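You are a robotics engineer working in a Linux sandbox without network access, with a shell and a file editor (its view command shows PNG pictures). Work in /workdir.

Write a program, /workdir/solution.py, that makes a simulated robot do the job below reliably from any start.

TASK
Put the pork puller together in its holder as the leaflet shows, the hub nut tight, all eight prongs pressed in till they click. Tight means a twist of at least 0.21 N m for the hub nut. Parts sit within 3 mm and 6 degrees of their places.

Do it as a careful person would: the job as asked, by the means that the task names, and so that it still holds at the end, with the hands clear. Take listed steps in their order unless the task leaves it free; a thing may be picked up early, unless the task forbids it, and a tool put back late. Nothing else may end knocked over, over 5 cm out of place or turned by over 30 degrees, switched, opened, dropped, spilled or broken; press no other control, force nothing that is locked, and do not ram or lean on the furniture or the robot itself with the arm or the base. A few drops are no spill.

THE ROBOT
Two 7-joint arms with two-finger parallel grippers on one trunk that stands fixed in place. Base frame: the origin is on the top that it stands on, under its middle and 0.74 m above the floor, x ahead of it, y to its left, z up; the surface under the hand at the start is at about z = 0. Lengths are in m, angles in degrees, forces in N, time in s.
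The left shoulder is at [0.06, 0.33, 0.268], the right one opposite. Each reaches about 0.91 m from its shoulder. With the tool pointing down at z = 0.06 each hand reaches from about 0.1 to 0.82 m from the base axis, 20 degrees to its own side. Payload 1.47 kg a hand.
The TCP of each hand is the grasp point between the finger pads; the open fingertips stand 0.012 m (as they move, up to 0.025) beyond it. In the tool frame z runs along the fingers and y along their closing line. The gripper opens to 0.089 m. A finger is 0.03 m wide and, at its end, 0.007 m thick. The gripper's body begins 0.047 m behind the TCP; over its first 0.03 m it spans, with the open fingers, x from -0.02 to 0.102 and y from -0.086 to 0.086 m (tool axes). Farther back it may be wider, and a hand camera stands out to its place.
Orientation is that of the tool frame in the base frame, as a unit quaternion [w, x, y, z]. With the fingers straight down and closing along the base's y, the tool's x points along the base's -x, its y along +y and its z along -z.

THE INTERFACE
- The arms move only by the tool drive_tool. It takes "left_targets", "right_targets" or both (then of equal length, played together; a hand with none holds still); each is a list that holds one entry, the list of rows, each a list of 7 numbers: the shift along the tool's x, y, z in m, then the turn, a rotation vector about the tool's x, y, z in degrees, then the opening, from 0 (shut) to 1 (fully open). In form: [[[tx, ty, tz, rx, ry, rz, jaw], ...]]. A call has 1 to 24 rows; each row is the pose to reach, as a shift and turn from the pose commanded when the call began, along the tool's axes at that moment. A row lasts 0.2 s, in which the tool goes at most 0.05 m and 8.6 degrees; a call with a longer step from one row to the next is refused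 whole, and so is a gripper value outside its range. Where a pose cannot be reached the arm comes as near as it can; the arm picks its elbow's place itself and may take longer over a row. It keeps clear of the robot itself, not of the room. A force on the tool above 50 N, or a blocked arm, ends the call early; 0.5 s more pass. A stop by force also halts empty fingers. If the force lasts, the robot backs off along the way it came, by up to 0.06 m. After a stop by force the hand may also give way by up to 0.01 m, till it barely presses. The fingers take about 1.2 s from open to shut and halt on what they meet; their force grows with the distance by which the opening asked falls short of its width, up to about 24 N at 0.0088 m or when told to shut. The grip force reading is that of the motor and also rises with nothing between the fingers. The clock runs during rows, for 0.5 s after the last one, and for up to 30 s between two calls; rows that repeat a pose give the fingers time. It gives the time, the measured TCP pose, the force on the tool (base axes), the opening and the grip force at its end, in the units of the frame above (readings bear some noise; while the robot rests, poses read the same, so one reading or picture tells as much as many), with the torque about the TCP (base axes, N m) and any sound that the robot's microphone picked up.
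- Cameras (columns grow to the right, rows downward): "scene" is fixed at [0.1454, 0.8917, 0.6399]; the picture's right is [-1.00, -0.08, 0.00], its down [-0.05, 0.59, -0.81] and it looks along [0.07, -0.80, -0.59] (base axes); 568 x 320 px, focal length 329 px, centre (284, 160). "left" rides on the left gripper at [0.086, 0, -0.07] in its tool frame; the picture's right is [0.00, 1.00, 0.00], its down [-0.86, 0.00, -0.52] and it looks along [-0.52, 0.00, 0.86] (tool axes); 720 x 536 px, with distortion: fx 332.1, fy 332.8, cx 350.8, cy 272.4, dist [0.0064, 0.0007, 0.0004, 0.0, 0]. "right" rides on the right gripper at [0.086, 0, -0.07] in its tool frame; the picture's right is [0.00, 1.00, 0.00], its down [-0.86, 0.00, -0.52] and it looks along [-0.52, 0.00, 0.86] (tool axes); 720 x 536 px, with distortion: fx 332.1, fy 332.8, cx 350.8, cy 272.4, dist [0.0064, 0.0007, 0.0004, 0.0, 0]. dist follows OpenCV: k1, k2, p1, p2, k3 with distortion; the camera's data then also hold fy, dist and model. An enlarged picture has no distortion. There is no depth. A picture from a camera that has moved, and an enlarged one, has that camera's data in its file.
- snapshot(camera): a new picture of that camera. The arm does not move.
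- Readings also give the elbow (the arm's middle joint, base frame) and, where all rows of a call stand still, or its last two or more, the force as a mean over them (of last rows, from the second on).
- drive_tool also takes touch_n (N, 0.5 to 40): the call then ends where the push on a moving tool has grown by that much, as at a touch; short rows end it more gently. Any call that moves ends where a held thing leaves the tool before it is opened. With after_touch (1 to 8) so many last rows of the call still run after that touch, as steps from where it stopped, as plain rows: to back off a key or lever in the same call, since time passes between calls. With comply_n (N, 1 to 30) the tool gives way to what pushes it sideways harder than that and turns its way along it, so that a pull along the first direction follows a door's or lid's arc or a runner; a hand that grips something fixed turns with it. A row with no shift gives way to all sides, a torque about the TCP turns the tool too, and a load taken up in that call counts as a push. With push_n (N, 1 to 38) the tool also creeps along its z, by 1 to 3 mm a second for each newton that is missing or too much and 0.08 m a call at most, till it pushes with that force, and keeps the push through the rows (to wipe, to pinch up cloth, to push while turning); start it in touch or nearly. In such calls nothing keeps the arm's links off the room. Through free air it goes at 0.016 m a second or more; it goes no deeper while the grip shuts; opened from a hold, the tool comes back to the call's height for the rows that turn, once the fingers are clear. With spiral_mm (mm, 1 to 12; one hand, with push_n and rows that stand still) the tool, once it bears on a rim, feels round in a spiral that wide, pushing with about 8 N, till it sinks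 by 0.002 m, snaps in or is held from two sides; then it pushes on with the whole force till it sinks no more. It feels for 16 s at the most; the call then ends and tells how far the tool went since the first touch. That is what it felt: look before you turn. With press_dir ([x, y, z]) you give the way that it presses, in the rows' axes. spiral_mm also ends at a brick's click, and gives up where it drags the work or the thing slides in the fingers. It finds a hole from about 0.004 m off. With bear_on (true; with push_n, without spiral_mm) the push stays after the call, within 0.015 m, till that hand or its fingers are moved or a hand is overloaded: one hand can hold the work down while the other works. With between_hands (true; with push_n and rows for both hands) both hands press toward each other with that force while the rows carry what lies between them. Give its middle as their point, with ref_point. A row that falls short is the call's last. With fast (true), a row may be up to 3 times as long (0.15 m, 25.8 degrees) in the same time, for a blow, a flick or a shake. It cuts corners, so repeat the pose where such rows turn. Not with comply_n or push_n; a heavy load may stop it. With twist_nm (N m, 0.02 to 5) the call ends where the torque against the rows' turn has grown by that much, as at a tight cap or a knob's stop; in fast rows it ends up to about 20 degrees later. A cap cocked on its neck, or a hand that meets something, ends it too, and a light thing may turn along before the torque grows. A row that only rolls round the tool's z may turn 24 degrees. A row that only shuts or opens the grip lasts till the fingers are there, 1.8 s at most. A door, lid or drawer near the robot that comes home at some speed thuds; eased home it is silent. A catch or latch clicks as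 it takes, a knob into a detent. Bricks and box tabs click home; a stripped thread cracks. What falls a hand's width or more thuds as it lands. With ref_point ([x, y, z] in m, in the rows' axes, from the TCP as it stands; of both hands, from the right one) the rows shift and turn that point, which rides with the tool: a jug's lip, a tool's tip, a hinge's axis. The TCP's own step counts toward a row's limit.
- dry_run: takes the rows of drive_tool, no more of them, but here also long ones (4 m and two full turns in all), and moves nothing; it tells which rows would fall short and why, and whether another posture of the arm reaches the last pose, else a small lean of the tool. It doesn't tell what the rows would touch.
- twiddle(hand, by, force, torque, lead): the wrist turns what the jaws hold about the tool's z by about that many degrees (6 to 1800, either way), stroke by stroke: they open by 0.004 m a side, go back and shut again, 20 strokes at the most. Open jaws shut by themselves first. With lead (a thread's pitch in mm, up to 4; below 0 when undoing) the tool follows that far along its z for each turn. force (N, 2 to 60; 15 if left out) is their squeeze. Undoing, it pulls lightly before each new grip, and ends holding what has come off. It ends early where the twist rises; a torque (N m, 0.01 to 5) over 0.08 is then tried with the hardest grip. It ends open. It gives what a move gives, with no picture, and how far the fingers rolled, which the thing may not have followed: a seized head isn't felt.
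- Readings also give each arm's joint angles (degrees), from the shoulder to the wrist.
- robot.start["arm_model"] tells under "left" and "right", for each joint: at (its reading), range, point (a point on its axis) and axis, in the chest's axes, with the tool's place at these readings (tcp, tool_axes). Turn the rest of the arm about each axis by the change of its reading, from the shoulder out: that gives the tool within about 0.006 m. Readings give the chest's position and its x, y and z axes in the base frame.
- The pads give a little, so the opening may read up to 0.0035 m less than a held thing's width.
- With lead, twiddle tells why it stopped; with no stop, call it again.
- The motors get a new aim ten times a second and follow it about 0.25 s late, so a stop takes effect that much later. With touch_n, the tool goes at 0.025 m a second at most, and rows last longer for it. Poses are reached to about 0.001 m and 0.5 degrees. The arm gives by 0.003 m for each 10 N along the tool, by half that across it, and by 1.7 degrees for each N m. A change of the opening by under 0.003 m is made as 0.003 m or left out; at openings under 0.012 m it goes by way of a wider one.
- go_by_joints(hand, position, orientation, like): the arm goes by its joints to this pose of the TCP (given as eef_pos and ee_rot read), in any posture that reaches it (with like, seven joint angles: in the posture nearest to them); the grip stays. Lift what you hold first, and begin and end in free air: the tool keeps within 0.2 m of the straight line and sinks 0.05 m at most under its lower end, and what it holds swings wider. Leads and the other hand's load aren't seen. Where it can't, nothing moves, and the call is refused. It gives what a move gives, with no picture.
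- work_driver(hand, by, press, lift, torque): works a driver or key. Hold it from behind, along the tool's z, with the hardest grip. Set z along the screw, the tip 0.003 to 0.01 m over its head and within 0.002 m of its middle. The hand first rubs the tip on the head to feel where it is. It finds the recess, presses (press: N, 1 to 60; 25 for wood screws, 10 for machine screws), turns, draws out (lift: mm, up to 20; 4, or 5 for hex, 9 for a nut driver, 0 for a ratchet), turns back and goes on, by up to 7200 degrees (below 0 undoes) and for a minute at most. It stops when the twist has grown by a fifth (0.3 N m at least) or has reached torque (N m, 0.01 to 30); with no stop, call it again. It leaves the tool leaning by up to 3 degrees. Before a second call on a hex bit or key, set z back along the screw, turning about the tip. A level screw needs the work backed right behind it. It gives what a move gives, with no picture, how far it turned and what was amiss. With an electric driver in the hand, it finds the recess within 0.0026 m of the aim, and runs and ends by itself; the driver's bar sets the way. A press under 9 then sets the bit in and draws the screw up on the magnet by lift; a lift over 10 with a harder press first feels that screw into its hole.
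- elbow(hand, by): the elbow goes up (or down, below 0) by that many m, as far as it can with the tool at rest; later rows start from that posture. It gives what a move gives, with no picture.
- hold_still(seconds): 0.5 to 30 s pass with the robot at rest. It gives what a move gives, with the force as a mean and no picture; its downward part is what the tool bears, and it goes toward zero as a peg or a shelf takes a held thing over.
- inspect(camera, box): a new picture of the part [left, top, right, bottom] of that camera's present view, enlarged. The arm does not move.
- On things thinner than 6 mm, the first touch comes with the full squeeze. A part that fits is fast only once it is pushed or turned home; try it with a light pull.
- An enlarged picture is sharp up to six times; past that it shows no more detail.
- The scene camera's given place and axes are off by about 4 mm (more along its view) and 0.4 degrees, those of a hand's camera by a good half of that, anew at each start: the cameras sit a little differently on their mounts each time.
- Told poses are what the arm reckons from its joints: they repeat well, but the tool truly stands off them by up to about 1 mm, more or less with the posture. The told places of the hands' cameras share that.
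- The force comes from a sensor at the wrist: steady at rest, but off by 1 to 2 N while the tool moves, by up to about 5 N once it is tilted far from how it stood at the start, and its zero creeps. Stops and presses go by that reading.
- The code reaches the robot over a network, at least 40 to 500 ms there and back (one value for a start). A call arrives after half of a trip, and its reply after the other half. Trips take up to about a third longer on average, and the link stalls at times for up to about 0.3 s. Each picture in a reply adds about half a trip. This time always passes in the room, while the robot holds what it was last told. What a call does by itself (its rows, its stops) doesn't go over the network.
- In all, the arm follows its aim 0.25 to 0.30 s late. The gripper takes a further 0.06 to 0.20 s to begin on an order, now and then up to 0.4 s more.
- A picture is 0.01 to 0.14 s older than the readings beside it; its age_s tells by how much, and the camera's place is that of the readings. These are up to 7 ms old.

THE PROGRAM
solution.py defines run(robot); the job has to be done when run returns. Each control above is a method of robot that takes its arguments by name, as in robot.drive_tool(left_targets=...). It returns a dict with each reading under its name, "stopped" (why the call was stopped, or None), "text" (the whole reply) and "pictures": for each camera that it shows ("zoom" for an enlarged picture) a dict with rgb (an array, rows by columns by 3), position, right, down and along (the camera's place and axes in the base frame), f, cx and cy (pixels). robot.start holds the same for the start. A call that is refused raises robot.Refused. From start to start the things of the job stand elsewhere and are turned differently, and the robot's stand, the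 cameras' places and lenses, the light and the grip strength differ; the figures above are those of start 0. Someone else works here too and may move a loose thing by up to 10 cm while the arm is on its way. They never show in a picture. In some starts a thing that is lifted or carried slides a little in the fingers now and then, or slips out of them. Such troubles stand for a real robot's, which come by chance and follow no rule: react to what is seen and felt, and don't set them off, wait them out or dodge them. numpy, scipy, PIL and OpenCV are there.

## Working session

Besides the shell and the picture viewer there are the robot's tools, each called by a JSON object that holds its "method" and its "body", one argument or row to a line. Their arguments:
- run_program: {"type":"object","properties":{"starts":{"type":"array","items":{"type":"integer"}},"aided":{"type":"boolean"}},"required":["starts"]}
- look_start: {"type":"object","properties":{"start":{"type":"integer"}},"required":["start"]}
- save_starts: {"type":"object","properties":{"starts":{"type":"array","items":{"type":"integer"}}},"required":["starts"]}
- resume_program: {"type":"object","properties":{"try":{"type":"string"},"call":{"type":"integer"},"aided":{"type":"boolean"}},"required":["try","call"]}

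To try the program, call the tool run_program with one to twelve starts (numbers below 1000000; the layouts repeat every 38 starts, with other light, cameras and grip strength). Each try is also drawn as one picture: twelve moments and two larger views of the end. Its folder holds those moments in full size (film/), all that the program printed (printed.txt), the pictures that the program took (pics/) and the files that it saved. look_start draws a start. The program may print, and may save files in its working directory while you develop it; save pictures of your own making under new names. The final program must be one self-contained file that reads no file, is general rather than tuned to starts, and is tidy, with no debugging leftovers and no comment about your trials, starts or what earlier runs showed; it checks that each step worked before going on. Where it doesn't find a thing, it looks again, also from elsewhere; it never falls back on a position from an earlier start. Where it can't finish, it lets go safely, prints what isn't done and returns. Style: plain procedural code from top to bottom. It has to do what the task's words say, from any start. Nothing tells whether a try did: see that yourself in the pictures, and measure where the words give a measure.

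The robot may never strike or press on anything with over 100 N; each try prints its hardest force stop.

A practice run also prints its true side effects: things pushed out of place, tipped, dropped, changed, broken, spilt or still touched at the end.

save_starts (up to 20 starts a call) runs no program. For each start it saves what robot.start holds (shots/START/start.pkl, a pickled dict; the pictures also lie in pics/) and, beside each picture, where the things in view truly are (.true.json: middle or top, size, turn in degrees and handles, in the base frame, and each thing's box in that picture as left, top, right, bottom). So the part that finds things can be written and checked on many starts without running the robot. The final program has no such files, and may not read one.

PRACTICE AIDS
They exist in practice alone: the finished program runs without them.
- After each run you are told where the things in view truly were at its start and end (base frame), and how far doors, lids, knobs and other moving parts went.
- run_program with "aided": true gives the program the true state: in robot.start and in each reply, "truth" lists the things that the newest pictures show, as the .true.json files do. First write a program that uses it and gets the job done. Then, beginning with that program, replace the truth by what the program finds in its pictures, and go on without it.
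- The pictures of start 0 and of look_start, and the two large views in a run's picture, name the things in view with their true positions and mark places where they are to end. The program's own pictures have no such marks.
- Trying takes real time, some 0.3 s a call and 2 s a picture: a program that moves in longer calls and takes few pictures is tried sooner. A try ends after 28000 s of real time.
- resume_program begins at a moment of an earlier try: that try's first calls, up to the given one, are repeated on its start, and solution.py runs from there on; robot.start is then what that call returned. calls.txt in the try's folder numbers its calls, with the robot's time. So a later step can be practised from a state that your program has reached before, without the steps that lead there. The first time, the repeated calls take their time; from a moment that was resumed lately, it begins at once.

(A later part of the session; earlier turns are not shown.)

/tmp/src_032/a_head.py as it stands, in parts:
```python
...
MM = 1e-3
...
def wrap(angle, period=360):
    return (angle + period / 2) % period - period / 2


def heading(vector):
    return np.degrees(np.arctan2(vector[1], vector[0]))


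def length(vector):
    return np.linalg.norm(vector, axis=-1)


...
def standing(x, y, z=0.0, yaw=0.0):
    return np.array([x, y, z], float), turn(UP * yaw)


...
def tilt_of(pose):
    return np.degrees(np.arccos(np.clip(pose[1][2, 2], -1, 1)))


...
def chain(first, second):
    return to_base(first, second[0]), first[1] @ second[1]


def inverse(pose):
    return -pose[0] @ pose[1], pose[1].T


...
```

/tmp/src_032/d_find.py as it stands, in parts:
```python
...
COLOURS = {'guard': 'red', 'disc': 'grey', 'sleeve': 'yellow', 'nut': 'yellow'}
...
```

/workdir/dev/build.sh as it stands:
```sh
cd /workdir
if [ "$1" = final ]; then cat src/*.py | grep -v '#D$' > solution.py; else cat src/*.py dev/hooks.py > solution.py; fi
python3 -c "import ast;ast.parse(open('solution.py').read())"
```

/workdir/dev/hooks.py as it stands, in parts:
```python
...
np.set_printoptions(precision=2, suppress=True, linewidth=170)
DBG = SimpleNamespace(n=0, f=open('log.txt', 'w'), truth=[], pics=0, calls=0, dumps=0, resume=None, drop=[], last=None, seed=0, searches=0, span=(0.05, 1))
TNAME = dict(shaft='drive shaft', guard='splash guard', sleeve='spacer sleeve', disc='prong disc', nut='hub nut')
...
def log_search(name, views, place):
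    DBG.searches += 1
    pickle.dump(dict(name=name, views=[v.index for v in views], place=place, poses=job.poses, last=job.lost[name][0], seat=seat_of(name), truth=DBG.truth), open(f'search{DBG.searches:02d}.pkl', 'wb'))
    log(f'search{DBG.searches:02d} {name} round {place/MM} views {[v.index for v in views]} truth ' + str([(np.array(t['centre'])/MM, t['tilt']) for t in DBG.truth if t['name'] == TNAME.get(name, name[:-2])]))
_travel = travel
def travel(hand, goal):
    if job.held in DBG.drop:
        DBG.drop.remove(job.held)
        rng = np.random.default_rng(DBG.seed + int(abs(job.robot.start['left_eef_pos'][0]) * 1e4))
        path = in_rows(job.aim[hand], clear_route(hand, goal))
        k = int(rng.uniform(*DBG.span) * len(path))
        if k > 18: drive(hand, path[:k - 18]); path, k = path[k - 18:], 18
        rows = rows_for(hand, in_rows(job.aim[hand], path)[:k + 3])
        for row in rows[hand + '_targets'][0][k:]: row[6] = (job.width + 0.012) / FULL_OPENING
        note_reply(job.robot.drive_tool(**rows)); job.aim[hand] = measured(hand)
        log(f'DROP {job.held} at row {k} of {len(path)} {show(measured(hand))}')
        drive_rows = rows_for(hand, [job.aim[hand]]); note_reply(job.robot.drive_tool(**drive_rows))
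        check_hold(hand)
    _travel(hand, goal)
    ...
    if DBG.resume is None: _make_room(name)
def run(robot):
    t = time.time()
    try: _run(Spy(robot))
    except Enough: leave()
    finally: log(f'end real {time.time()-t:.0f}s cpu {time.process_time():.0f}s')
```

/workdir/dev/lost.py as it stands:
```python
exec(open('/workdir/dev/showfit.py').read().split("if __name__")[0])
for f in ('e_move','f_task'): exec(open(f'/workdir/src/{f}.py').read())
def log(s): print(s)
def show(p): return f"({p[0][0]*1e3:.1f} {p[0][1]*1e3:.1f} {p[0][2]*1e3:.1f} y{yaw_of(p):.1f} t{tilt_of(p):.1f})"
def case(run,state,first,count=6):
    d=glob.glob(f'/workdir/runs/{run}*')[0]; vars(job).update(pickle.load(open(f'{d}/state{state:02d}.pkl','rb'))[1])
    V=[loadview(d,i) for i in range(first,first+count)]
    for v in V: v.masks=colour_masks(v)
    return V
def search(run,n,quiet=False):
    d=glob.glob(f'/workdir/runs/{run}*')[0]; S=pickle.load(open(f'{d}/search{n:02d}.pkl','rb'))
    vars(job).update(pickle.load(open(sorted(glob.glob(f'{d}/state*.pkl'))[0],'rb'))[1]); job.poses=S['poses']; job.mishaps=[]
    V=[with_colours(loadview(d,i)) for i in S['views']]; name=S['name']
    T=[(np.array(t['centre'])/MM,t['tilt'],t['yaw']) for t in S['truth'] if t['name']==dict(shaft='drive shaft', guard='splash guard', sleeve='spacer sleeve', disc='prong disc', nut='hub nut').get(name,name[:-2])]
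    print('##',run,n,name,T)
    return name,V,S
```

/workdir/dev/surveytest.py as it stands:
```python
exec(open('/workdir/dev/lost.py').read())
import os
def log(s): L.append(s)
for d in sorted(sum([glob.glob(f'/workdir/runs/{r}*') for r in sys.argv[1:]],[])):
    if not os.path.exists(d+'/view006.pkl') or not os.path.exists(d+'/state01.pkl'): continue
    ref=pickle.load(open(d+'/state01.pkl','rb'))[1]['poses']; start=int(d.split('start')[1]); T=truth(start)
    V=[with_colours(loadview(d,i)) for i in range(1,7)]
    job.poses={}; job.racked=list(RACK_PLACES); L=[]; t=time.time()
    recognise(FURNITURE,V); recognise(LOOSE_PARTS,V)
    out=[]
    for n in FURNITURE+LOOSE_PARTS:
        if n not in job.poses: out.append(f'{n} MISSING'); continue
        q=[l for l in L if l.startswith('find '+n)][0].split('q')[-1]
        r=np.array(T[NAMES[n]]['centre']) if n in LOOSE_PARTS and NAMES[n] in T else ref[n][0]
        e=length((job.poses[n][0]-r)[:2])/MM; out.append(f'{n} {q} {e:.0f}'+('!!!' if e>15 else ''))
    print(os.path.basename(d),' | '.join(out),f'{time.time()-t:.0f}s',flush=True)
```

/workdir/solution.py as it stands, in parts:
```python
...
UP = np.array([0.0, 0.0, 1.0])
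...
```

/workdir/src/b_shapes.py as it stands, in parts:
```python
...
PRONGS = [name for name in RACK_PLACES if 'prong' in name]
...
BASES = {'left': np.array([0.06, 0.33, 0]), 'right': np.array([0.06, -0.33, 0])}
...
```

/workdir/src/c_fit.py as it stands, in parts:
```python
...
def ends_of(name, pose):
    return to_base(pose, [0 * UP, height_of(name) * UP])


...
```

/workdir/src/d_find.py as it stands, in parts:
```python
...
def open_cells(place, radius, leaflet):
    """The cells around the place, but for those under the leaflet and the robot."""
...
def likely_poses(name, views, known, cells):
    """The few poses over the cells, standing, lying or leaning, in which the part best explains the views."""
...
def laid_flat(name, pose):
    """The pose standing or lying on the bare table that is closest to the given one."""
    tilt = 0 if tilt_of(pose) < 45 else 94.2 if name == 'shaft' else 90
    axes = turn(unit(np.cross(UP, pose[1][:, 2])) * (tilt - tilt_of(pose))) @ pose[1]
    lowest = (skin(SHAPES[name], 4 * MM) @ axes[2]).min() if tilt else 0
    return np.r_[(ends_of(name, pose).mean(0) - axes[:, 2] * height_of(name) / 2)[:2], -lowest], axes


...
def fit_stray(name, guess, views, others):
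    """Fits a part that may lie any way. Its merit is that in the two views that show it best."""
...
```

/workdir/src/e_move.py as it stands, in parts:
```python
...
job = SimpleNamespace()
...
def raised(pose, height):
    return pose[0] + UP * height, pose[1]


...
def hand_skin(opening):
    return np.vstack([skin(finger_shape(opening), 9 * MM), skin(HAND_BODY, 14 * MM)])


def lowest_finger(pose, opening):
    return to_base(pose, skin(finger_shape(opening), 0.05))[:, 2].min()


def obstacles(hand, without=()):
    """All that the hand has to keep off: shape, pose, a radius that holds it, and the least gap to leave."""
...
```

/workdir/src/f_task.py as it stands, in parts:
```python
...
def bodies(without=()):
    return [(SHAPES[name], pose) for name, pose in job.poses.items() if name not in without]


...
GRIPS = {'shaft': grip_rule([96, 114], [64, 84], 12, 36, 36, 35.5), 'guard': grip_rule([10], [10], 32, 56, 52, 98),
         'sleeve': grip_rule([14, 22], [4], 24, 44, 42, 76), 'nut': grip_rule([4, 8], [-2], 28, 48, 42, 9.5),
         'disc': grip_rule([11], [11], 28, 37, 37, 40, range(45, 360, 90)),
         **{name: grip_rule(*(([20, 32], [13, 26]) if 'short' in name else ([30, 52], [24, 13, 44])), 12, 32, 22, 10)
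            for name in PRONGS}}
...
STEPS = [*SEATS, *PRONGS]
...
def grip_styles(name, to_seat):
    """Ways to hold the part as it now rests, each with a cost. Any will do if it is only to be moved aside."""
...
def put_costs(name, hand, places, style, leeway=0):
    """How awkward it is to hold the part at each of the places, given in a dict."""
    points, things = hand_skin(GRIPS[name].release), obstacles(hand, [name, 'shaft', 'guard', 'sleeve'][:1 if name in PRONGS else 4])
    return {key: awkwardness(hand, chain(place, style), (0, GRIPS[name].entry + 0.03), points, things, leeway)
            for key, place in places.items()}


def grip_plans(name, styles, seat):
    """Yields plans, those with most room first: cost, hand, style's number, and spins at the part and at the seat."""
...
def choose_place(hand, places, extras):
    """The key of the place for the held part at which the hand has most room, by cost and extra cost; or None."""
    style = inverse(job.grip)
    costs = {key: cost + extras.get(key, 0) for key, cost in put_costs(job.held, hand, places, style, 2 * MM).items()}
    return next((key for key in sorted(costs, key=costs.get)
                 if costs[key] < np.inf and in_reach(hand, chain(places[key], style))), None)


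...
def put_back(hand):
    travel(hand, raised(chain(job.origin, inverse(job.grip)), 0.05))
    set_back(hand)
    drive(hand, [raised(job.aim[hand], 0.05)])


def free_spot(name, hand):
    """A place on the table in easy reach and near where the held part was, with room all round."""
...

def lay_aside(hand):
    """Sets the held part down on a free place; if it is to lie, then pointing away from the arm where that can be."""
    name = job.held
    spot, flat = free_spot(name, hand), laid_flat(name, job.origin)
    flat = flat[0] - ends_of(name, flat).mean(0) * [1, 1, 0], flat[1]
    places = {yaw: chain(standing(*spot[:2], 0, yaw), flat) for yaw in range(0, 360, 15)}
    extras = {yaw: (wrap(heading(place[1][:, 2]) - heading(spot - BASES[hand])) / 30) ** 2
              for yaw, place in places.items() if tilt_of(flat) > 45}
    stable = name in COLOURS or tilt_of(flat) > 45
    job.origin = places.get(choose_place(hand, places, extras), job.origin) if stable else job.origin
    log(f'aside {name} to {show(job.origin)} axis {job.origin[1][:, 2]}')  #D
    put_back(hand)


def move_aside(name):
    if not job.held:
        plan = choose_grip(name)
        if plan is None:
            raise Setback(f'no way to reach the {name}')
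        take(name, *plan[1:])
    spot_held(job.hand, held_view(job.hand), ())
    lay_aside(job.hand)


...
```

```bash
cd /workdir; python3 - <<'E'
def sub(f,a,b,n=1):
    s=open(f).read(); assert s.count(a)>=1,(f,a); assert n!=1 or s.count(a)==1,(f,a,s.count(a)); open(f,'w').write(s.replace(a,b))
T='src/f_task.py'
sub(T,'''    points, things = hand_skin(GRIPS[name].release), obstacles(hand, [name, 'shaft', 'guard', 'sleeve'][:1 if name in PRONGS else 4])
''','''    on_shaft = any(length((place[0] - job.poses['holder'][0])[:2]) < 0.02 for place in places.values())
    points, things = hand_skin(GRIPS[name].release), obstacles(hand, [*STEPS[:STEPS.index(name)] * on_shaft, name])
''')
s=open(T).read()
a,b=s.index('def lay_aside'),s.index('def move_aside')
s=s[:a]+'''def lay_aside(hand):
    """Sets the held part down on a free place; if it is to lie, then pointing away from the arm where that can be."""
    name = job.held
    spot, flat = free_spot(name, hand), laid_flat(name, job.origin)
    flat, lying = (flat[0] - ends_of(name, flat).mean(0) * [1, 1, 0], flat[1]), tilt_of(flat) > 45
    lift = max(2.5 * MM - lowest_finger(chain(flat, inverse(job.grip)), GRIPS[name].release), 0)
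    places = {yaw: chain(standing(*spot[:2], lift, yaw), flat) for yaw in range(0, 360, 15) if lying or name in COLOURS}
    extras = {yaw: lying * (wrap(heading(place[1][:, 2]) - heading(spot - BASES[hand])) / 30) ** 2
              for yaw, place in places.items()}
    yaw = choose_place(hand, places, extras)
    job.origin = places.get(yaw, job.origin)
    log(f'aside {name} to {show(job.origin)} axis {job.origin[1][:, 2]} yaw {yaw} lift {lift / MM:.1f}')  #D
    put_back(hand)
    job.poses[name] = raised(job.origin, -lift * (yaw is not None))


'''+s[b:]
open(T,'w').write(s)
E
cat > /tmp/t8.py <<'E'
exec(open('/workdir/dev/lost.py').read())
import itertools
def plans(run,n,pose=None):
    name,V,S=search(run,n)
    job.lost={name:1}
    t=time.time()
    cells=open_cells(S['place'],0.16,job.poses['leaflet'])
    guesses=[S['last'],S['seat'],*likely_poses(name,V,job.poses,cells)]
    pose,merit=max((fit_stray(name,g,V,bodies()) for g in guesses),key=merit_of)
    print('found',show(pose),merit,time.time()-t)
    job.poses[name]=pose
    for seat in (S['seat'],None):
        t=time.time(); st=grip_styles(name,bool(seat)); print([ (round(p[0],1),*p[1:]) for p in itertools.islice(grip_plans(name,st,seat),4)],len(st),time.time()-t)
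_log=log
def log(s):
    if 'stray' in s: print(s)
plans('032_start108',2); plans('032_start36',2); plans('032_start29',4); plans('032_start29',22);  plans('032_start4',5)
E
python3 /tmp/t8.py 2>&1 | cut -c1-200
```

```text
## 032_start108 2 short prong 4 [(array([298., 177., 166.]), 0, 178.0), (array([243., 178., 166.]), 0, -46.0), (array([243., 123., 166.]), 0, -91.0), (array([192.,   7.,  42.]), 13, -169.0)]
   stray (102.8 -161.0 11.3 y-110.5 t13.5) mid [ 108.75 -158.42   38.55] axis [0.21 0.09 0.97] q [0.11 0.12 0.24]
   stray (297.2 123.2 138.0 y0.2 t0.0) mid [297.22 123.21 165.96] axis [0. 0. 1.] q [0. 0. 0.]
   stray (185.7 3.0 12.1 y-154.2 t13.3) mid [190.84   6.95  39.36] axis [0.18 0.14 0.97] q [0.61 0.52 0.59]
   stray (184.7 8.2 14.2 y155.1 t26.0) mid [193.26  -0.62  39.37] axis [ 0.3  -0.32  0.9 ] q [0.06 0.14 0.35]
   stray (243.1 -55.6 0.6 y70.6 t88.2) mid [233.21 -81.73   1.46] axis [-0.35 -0.93  0.03] q [0.13 0.23 0.14]
   stray (223.0 -116.7 16.7 y74.8 t103.0) mid [229.04 -90.11  10.39] axis [ 0.22  0.95 -0.23] q [0.21 0.15 0.13]
   stray (237.9 -57.2 18.4 y-112.2 t114.6) mid [231.84 -81.92   6.81] axis [-0.22 -0.88 -0.42] q [0.17 0.13 0.2 ]
   stray (235.5 -79.9 31.6 y-111.3 t128.9) mid [ 228.   -100.32   14.01] axis [-0.27 -0.73 -0.63] q [0.26 0.12 0.21]
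   stray (230.7 -104.1 28.6 y76.4 t113.4) mid [233.96 -78.66  17.44] axis [ 0.12  0.91 -0.4 ] q [0.12 0.09 0.17]
   stray (242.2 -62.3 -0.6 y73.6 t71.0) mid [229.85 -85.72   8.55] axis [-0.44 -0.84  0.33] q [0.19 0.23 0.19]
found (185.7 3.0 12.1 y-154.2 t13.3) 0.5978286564350128 8.365490436553955
[(np.float64(33.6), 'left', 12, 30, 315), (np.float64(36.0), 'left', 12, 30, 330), (np.float64(36.1), 'left', 12, 30, 300), (np.float64(37.0), 'left', 13, 30, 315)] 20 4.7193615436553955
[(np.float64(28.1), 'left', 12, 30, 30), (np.float64(32.5), 'left', 12, 45, 45), (np.float64(33.3), 'left', 13, 30, 30), (np.float64(36.3), 'right', 16, 165, 165)] 20 3.717694044113159
## 032_start36 2 shaft [(array([ 255., -321.,   19.]), 82, 34.0)]
   stray (286.0 -377.9 15.6 y-19.2 t88.1) mid [ 308.6  -303.26   18.17] axis [0.29 0.96 0.03] q [0.07 0.09 0.06]
   stray (271.4 -253.5 12.6 y-44.9 t3.5) mid [ 275.64 -255.4    90.49] axis [ 0.05 -0.02  1.  ] q [0.04 0.24 0.  ]
   stray (296.3 -387.4 12.5 y-60.2 t87.0) mid [ 256.14 -320.69   16.62] axis [-0.52  0.86  0.05] q [0.36 0.47 0.33]
   stray (289.8 -389.4 8.2 y-145.8 t81.7) mid [ 255.41 -320.3    19.38] axis [-0.44  0.89  0.14] q [0.39 0.41 0.34]
   stray (294.5 -389.3 17.1 y31.1 t90.7) mid [ 255.84 -321.53   16.17] axis [-0.5   0.87 -0.01] q [0.27 0.43 0.33]
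   stray (292.8 -386.1 4.7 y-50.1 t72.4) mid [ 259.47 -319.68   28.3 ] axis [-0.43  0.85  0.3 ] q [0.31 0.36 0.22]
   stray (291.6 -385.7 4.1 y-52.4 t66.1) mid [ 262.91 -320.43   35.72] axis [-0.37  0.84  0.41] q [0.32 0.33 0.23]
   stray (291.6 -385.1 3.3 y-46.2 t64.3) mid [ 263.05 -320.94   37.21] axis [-0.37  0.82  0.43] q [0.24 0.34 0.2 ]
   stray (303.9 -385.3 41.0 y101.2 t102.1) mid [ 260.15 -322.88   24.59] axis [-0.56  0.8  -0.21] q [0.32 0.46 0.19]
   stray (261.0 -332.5 4.2 y152.2 t24.8) mid [ 290.88 -345.81   75.03] axis [ 0.38 -0.17  0.91] q [0.15 0.35 0.05]
found (296.3 -387.4 12.5 y-60.2 t87.0) 0.41686905920505524 70.4569628238678
[] 32 3.6109960079193115
[(np.float64(19.3), 'right', 36, 0, 0), (np.float64(21.2), 'right', 32, 180, 180), (np.float64(24.9), 'right', 37, 0, 0), (np.float64(26.9), 'right', 33, 180, 180)] 48 3.8258917331695557
## 032_start29 4 long prong 3 [(array([327., 153., 177.]), 0, -57.0), (array([268., 206., 177.]), 0, -56.0), (array([171., 170.,   6.]), 90, -157.0), (array([ 385., -254.,   54.]), 0, -103.0)]
   stray (204.7 155.4 146.0 y0.8 t7.7) mid [209.81 154.44 184.69] axis [ 0.13 -0.02  0.99] q [0.04 0.23 0.02]
   stray (204.7 155.4 146.0 y0.8 t7.7) mid [209.81 154.44 184.69] axis [ 0.13 -0.02  0.99] q [0.04 0.23 0.02]
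   stray (166.8 202.1 0.8 y109.2 t42.6) mid [169.29 175.87  29.46] axis [ 0.06 -0.67  0.74] q [0.   0.19 0.37]
   stray (184.2 133.9 5.6 y22.8 t90.0) mid [169.09 169.86   5.64] axis [-0.39  0.92  0.  ] q [0.   0.4  0.07]
   stray (155.1 207.2 -2.6 y112.0 t71.6) mid [167.52 172.31   9.68] axis [ 0.32 -0.89  0.32] q [0.   0.43 0.18]
   stray (153.0 199.3 4.6 y99.9 t36.3) mid [158.81 176.91  36.08] axis [ 0.15 -0.57  0.81] q [0.01 0.26 0.21]
   stray (155.8 205.0 0.3 y108.0 t64.4) mid [167.07 171.66  17.16] axis [ 0.29 -0.85  0.43] q [0.   0.46 0.09]
   stray (182.8 139.3 -3.3 y102.9 t12.5) mid [182.02 130.88  34.78] axis [-0.02 -0.22  0.98] q [0.   0.38 0.  ]
   stray (179.7 136.5 27.6 y107.9 t109.3) mid [167.49 171.23  14.69] axis [-0.31  0.89 -0.33] q [0.   0.38 0.17]
   stray (284.1 74.0 60.9 y167.2 t127.0) mid [252.99  74.23  37.44] axis [-0.8   0.01 -0.6 ] q [0.21 0.21 0.  ]
found (155.1 207.2 -2.6 y112.0 t71.6) 0.3049777001142502 16.147931337356567
[] 48 8.188269853591919
[] 64 11.029085397720337
## 032_start29 22 long prong 3 [(array([327., 153., 177.]), 0, -57.0), (array([268., 206., 177.]), 0, -56.0), (array([171., 170.,   6.]), 90, -157.0), (array([ 385., -254.,   54.]), 0, -103.0)]
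   stray (214.9 151.1 137.4 y0.7 t0.8) mid [214.96 151.64 176.43] axis [0.   0.01 1.  ] q [0. 0. 0.]
   stray (214.9 151.1 137.4 y0.7 t0.8) mid [214.96 151.64 176.43] axis [0.   0.01 1.  ] q [0. 0. 0.]
   stray (487.5 -590.9 3.8 y-4.9 t97.0) mid [ 526.07 -593.86   -0.91] axis [ 0.99 -0.08 -0.12] q [0.15 0.1  0.33]
   stray (387.1 -591.4 -0.4 y179.9 t86.8) mid [ 426.02 -591.34    1.79] axis [1.   0.   0.06] q [0.22 0.42 0.14]
   stray (450.0 -589.8 5.6 y90.2 t90.0) mid [ 489.04 -589.68    5.64] axis [1. 0. 0.] q [0.24 0.23 0.31]
   stray (512.1 -589.7 5.6 y89.6 t90.0) mid [ 473.12 -589.46    5.64] axis [-1.    0.01  0.  ] q [0.15 0.34 0.34]
   stray (452.3 -589.8 5.6 y-89.9 t90.0) mid [ 491.34 -589.76    5.64] axis [1. 0. 0.] q [0.19 0.19 0.3 ]
   stray (531.2 -590.2 5.6 y89.1 t90.0) mid [ 492.18 -589.62    5.64] axis [-1.    0.02  0.  ] q [0.17 0.26 0.25]
   stray (416.0 -590.4 5.6 y89.0 t90.0) mid [ 455.03 -591.06    5.65] axis [ 1.   -0.02  0.  ] q [0.13 0.22 0.1 ]
   stray (478.9 -589.4 5.6 y89.7 t90.0) mid [ 439.89 -589.18    5.64] axis [-1.    0.01 -0.  ] q [0.09 0.41 0.24]
found (512.1 -589.7 5.6 y89.6 t90.0) 0.33862131386995314 12.160540580749512
[(np.float64(49.4), 'right', 7, 180, 60), (np.float64(51.4), 'right', 3, 180, 60), (np.float64(52.4), 'right', 7, 180, 75), (np.float64(53.1), 'right', 3, 180, 75)] 48 3.991319179534912
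[(np.float64(34.7), 'right', 7, 0, 0), (np.float64(38.7), 'right', 23, 0, 0), (np.float64(40.0), 'right', 3, 180, 180), (np.float64(40.8), 'right', 15, 0, 0)] 64 3.461402416229248
## 032_start4 5 sleeve [(array([252., 149.,  18.]), 0, -76.0)]
   stray (435.7 -161.4 -6.8 y-1.4 t17.9) mid [ 432.03 -165.47   10.3 ] axis [-0.21 -0.23  0.95] q [0.04 0.19 0.  ]
   stray (270.3 -249.4 96.0 y-0.0 t0.0) mid [ 270.26 -249.41  114.  ] axis [0. 0. 1.] q [0. 0. 0.]
   stray (472.7 -215.5 9.0 y167.2 t72.9) mid [ 489.76 -217.45   14.33] axis [ 0.95 -0.11  0.29] q [0. 0. 0.]
   stray (474.0 -200.2 11.4 y-164.5 t75.7) mid [ 491.39 -200.8    15.89] axis [ 0.97 -0.03  0.25] q [0. 0. 0.]
   stray (453.5 -375.3 11.4 y167.4 t71.5) mid [ 470.5  -377.18   17.11] axis [ 0.94 -0.11  0.32] q [0. 0. 0.]
   stray (475.9 -218.0 12.8 y-8.6 t98.7) mid [ 493.54 -220.09   10.04] axis [ 0.98 -0.11 -0.15] q [0. 0. 0.]
   stray (453.4 -388.3 7.4 y167.2 t73.3) mid [ 470.48 -390.5    12.55] axis [ 0.95 -0.12  0.29] q [0. 0. 0.]
   stray (510.8 -222.0 4.7 y-14.0 t81.2) mid [ 493.17 -219.86    7.44] axis [-0.98  0.12  0.15] q [0. 0. 0.]
   stray (469.6 -235.1 13.5 y-164.2 t75.9) mid [ 487.01 -236.04   17.91] axis [ 0.97 -0.05  0.24] q [0. 0. 0.]
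   stray (512.4 -208.5 4.6 y-3.2 t81.3) mid [ 494.68 -206.53    7.33] axis [-0.98  0.11  0.15] q [0. 0. 0.]
found (435.7 -161.4 -6.8 y-1.4 t17.9) 0.11423305422067642 4.923624753952026
[(np.float64(18.4), 'right', 1, 45, 15), (np.float64(18.4), 'right', 1, 45, 30), (np.float64(18.4), 'right', 1, 45, 0), (np.float64(18.4), 'right', 1, 45, 45)] 20 2.9708290100097656
[(np.float64(18.9), 'right', 1, 45, 45), (np.float64(19.2), 'right', 0, 45, 45), (np.float64(19.8), 'right', 1, 60, 60), (np.float64(20.0), 'right', 2, 45, 45)] 20 1.9034066200256348
```

```bash
cd /workdir; python3 - <<'E'
s=open('dev/hooks.py').read()
s=s.replace("""truth ' + str([(np.array(t['centre'])/MM, t['tilt']) for t in DBG.truth if t['name'] == TNAME.get(name, name[:-2])]))""",
"""truth ' + str([(np.array(t['centre'])/MM, t['tilt'], t['yaw']) for t in DBG.truth if t['name'] == TNAME.get(name, name[:-2])
        and all(length(ends_of(o, p).mean(0) - t['centre']) > 0.009 for o, p in job.poses.items() if o in PRONGS)]))""")
s=s.replace("span=(0.05, 1))","span=(0.05, 1), skip=False)")
s=s.replace("np.random.default_rng(DBG.seed + int(","np.random.default_rng(DBG.seed + STEPS.index(job.held) * 10007 + int(")
s=s.replace("def run(robot):","""_persist, _note_loss = persist, note_loss
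def note_loss(name, pose, place):
    _note_loss(name, pose, place)
    if DBG.skip: del job.lost[name][1][3:]
def persist(tries, action, *arguments):
    if not (DBG.skip and action is fit_part and arguments[0] in PRONGS): return _persist(tries, action, *arguments)
    ok = _persist(5, action, *arguments)
    log(f'OUTCOME {arguments[0]} {"ok" if ok else "GAVE UP"}')
    if not ok and job.held: _persist(2, lay_aside, job.hand)
    return True
def run(robot):""")
open('dev/hooks.py','w').write(s)
E
sh dev/build.sh; echo "DBG.drop=list(PRONGS); DBG.skip=True" >> solution.py
```

```text
(no output)
```

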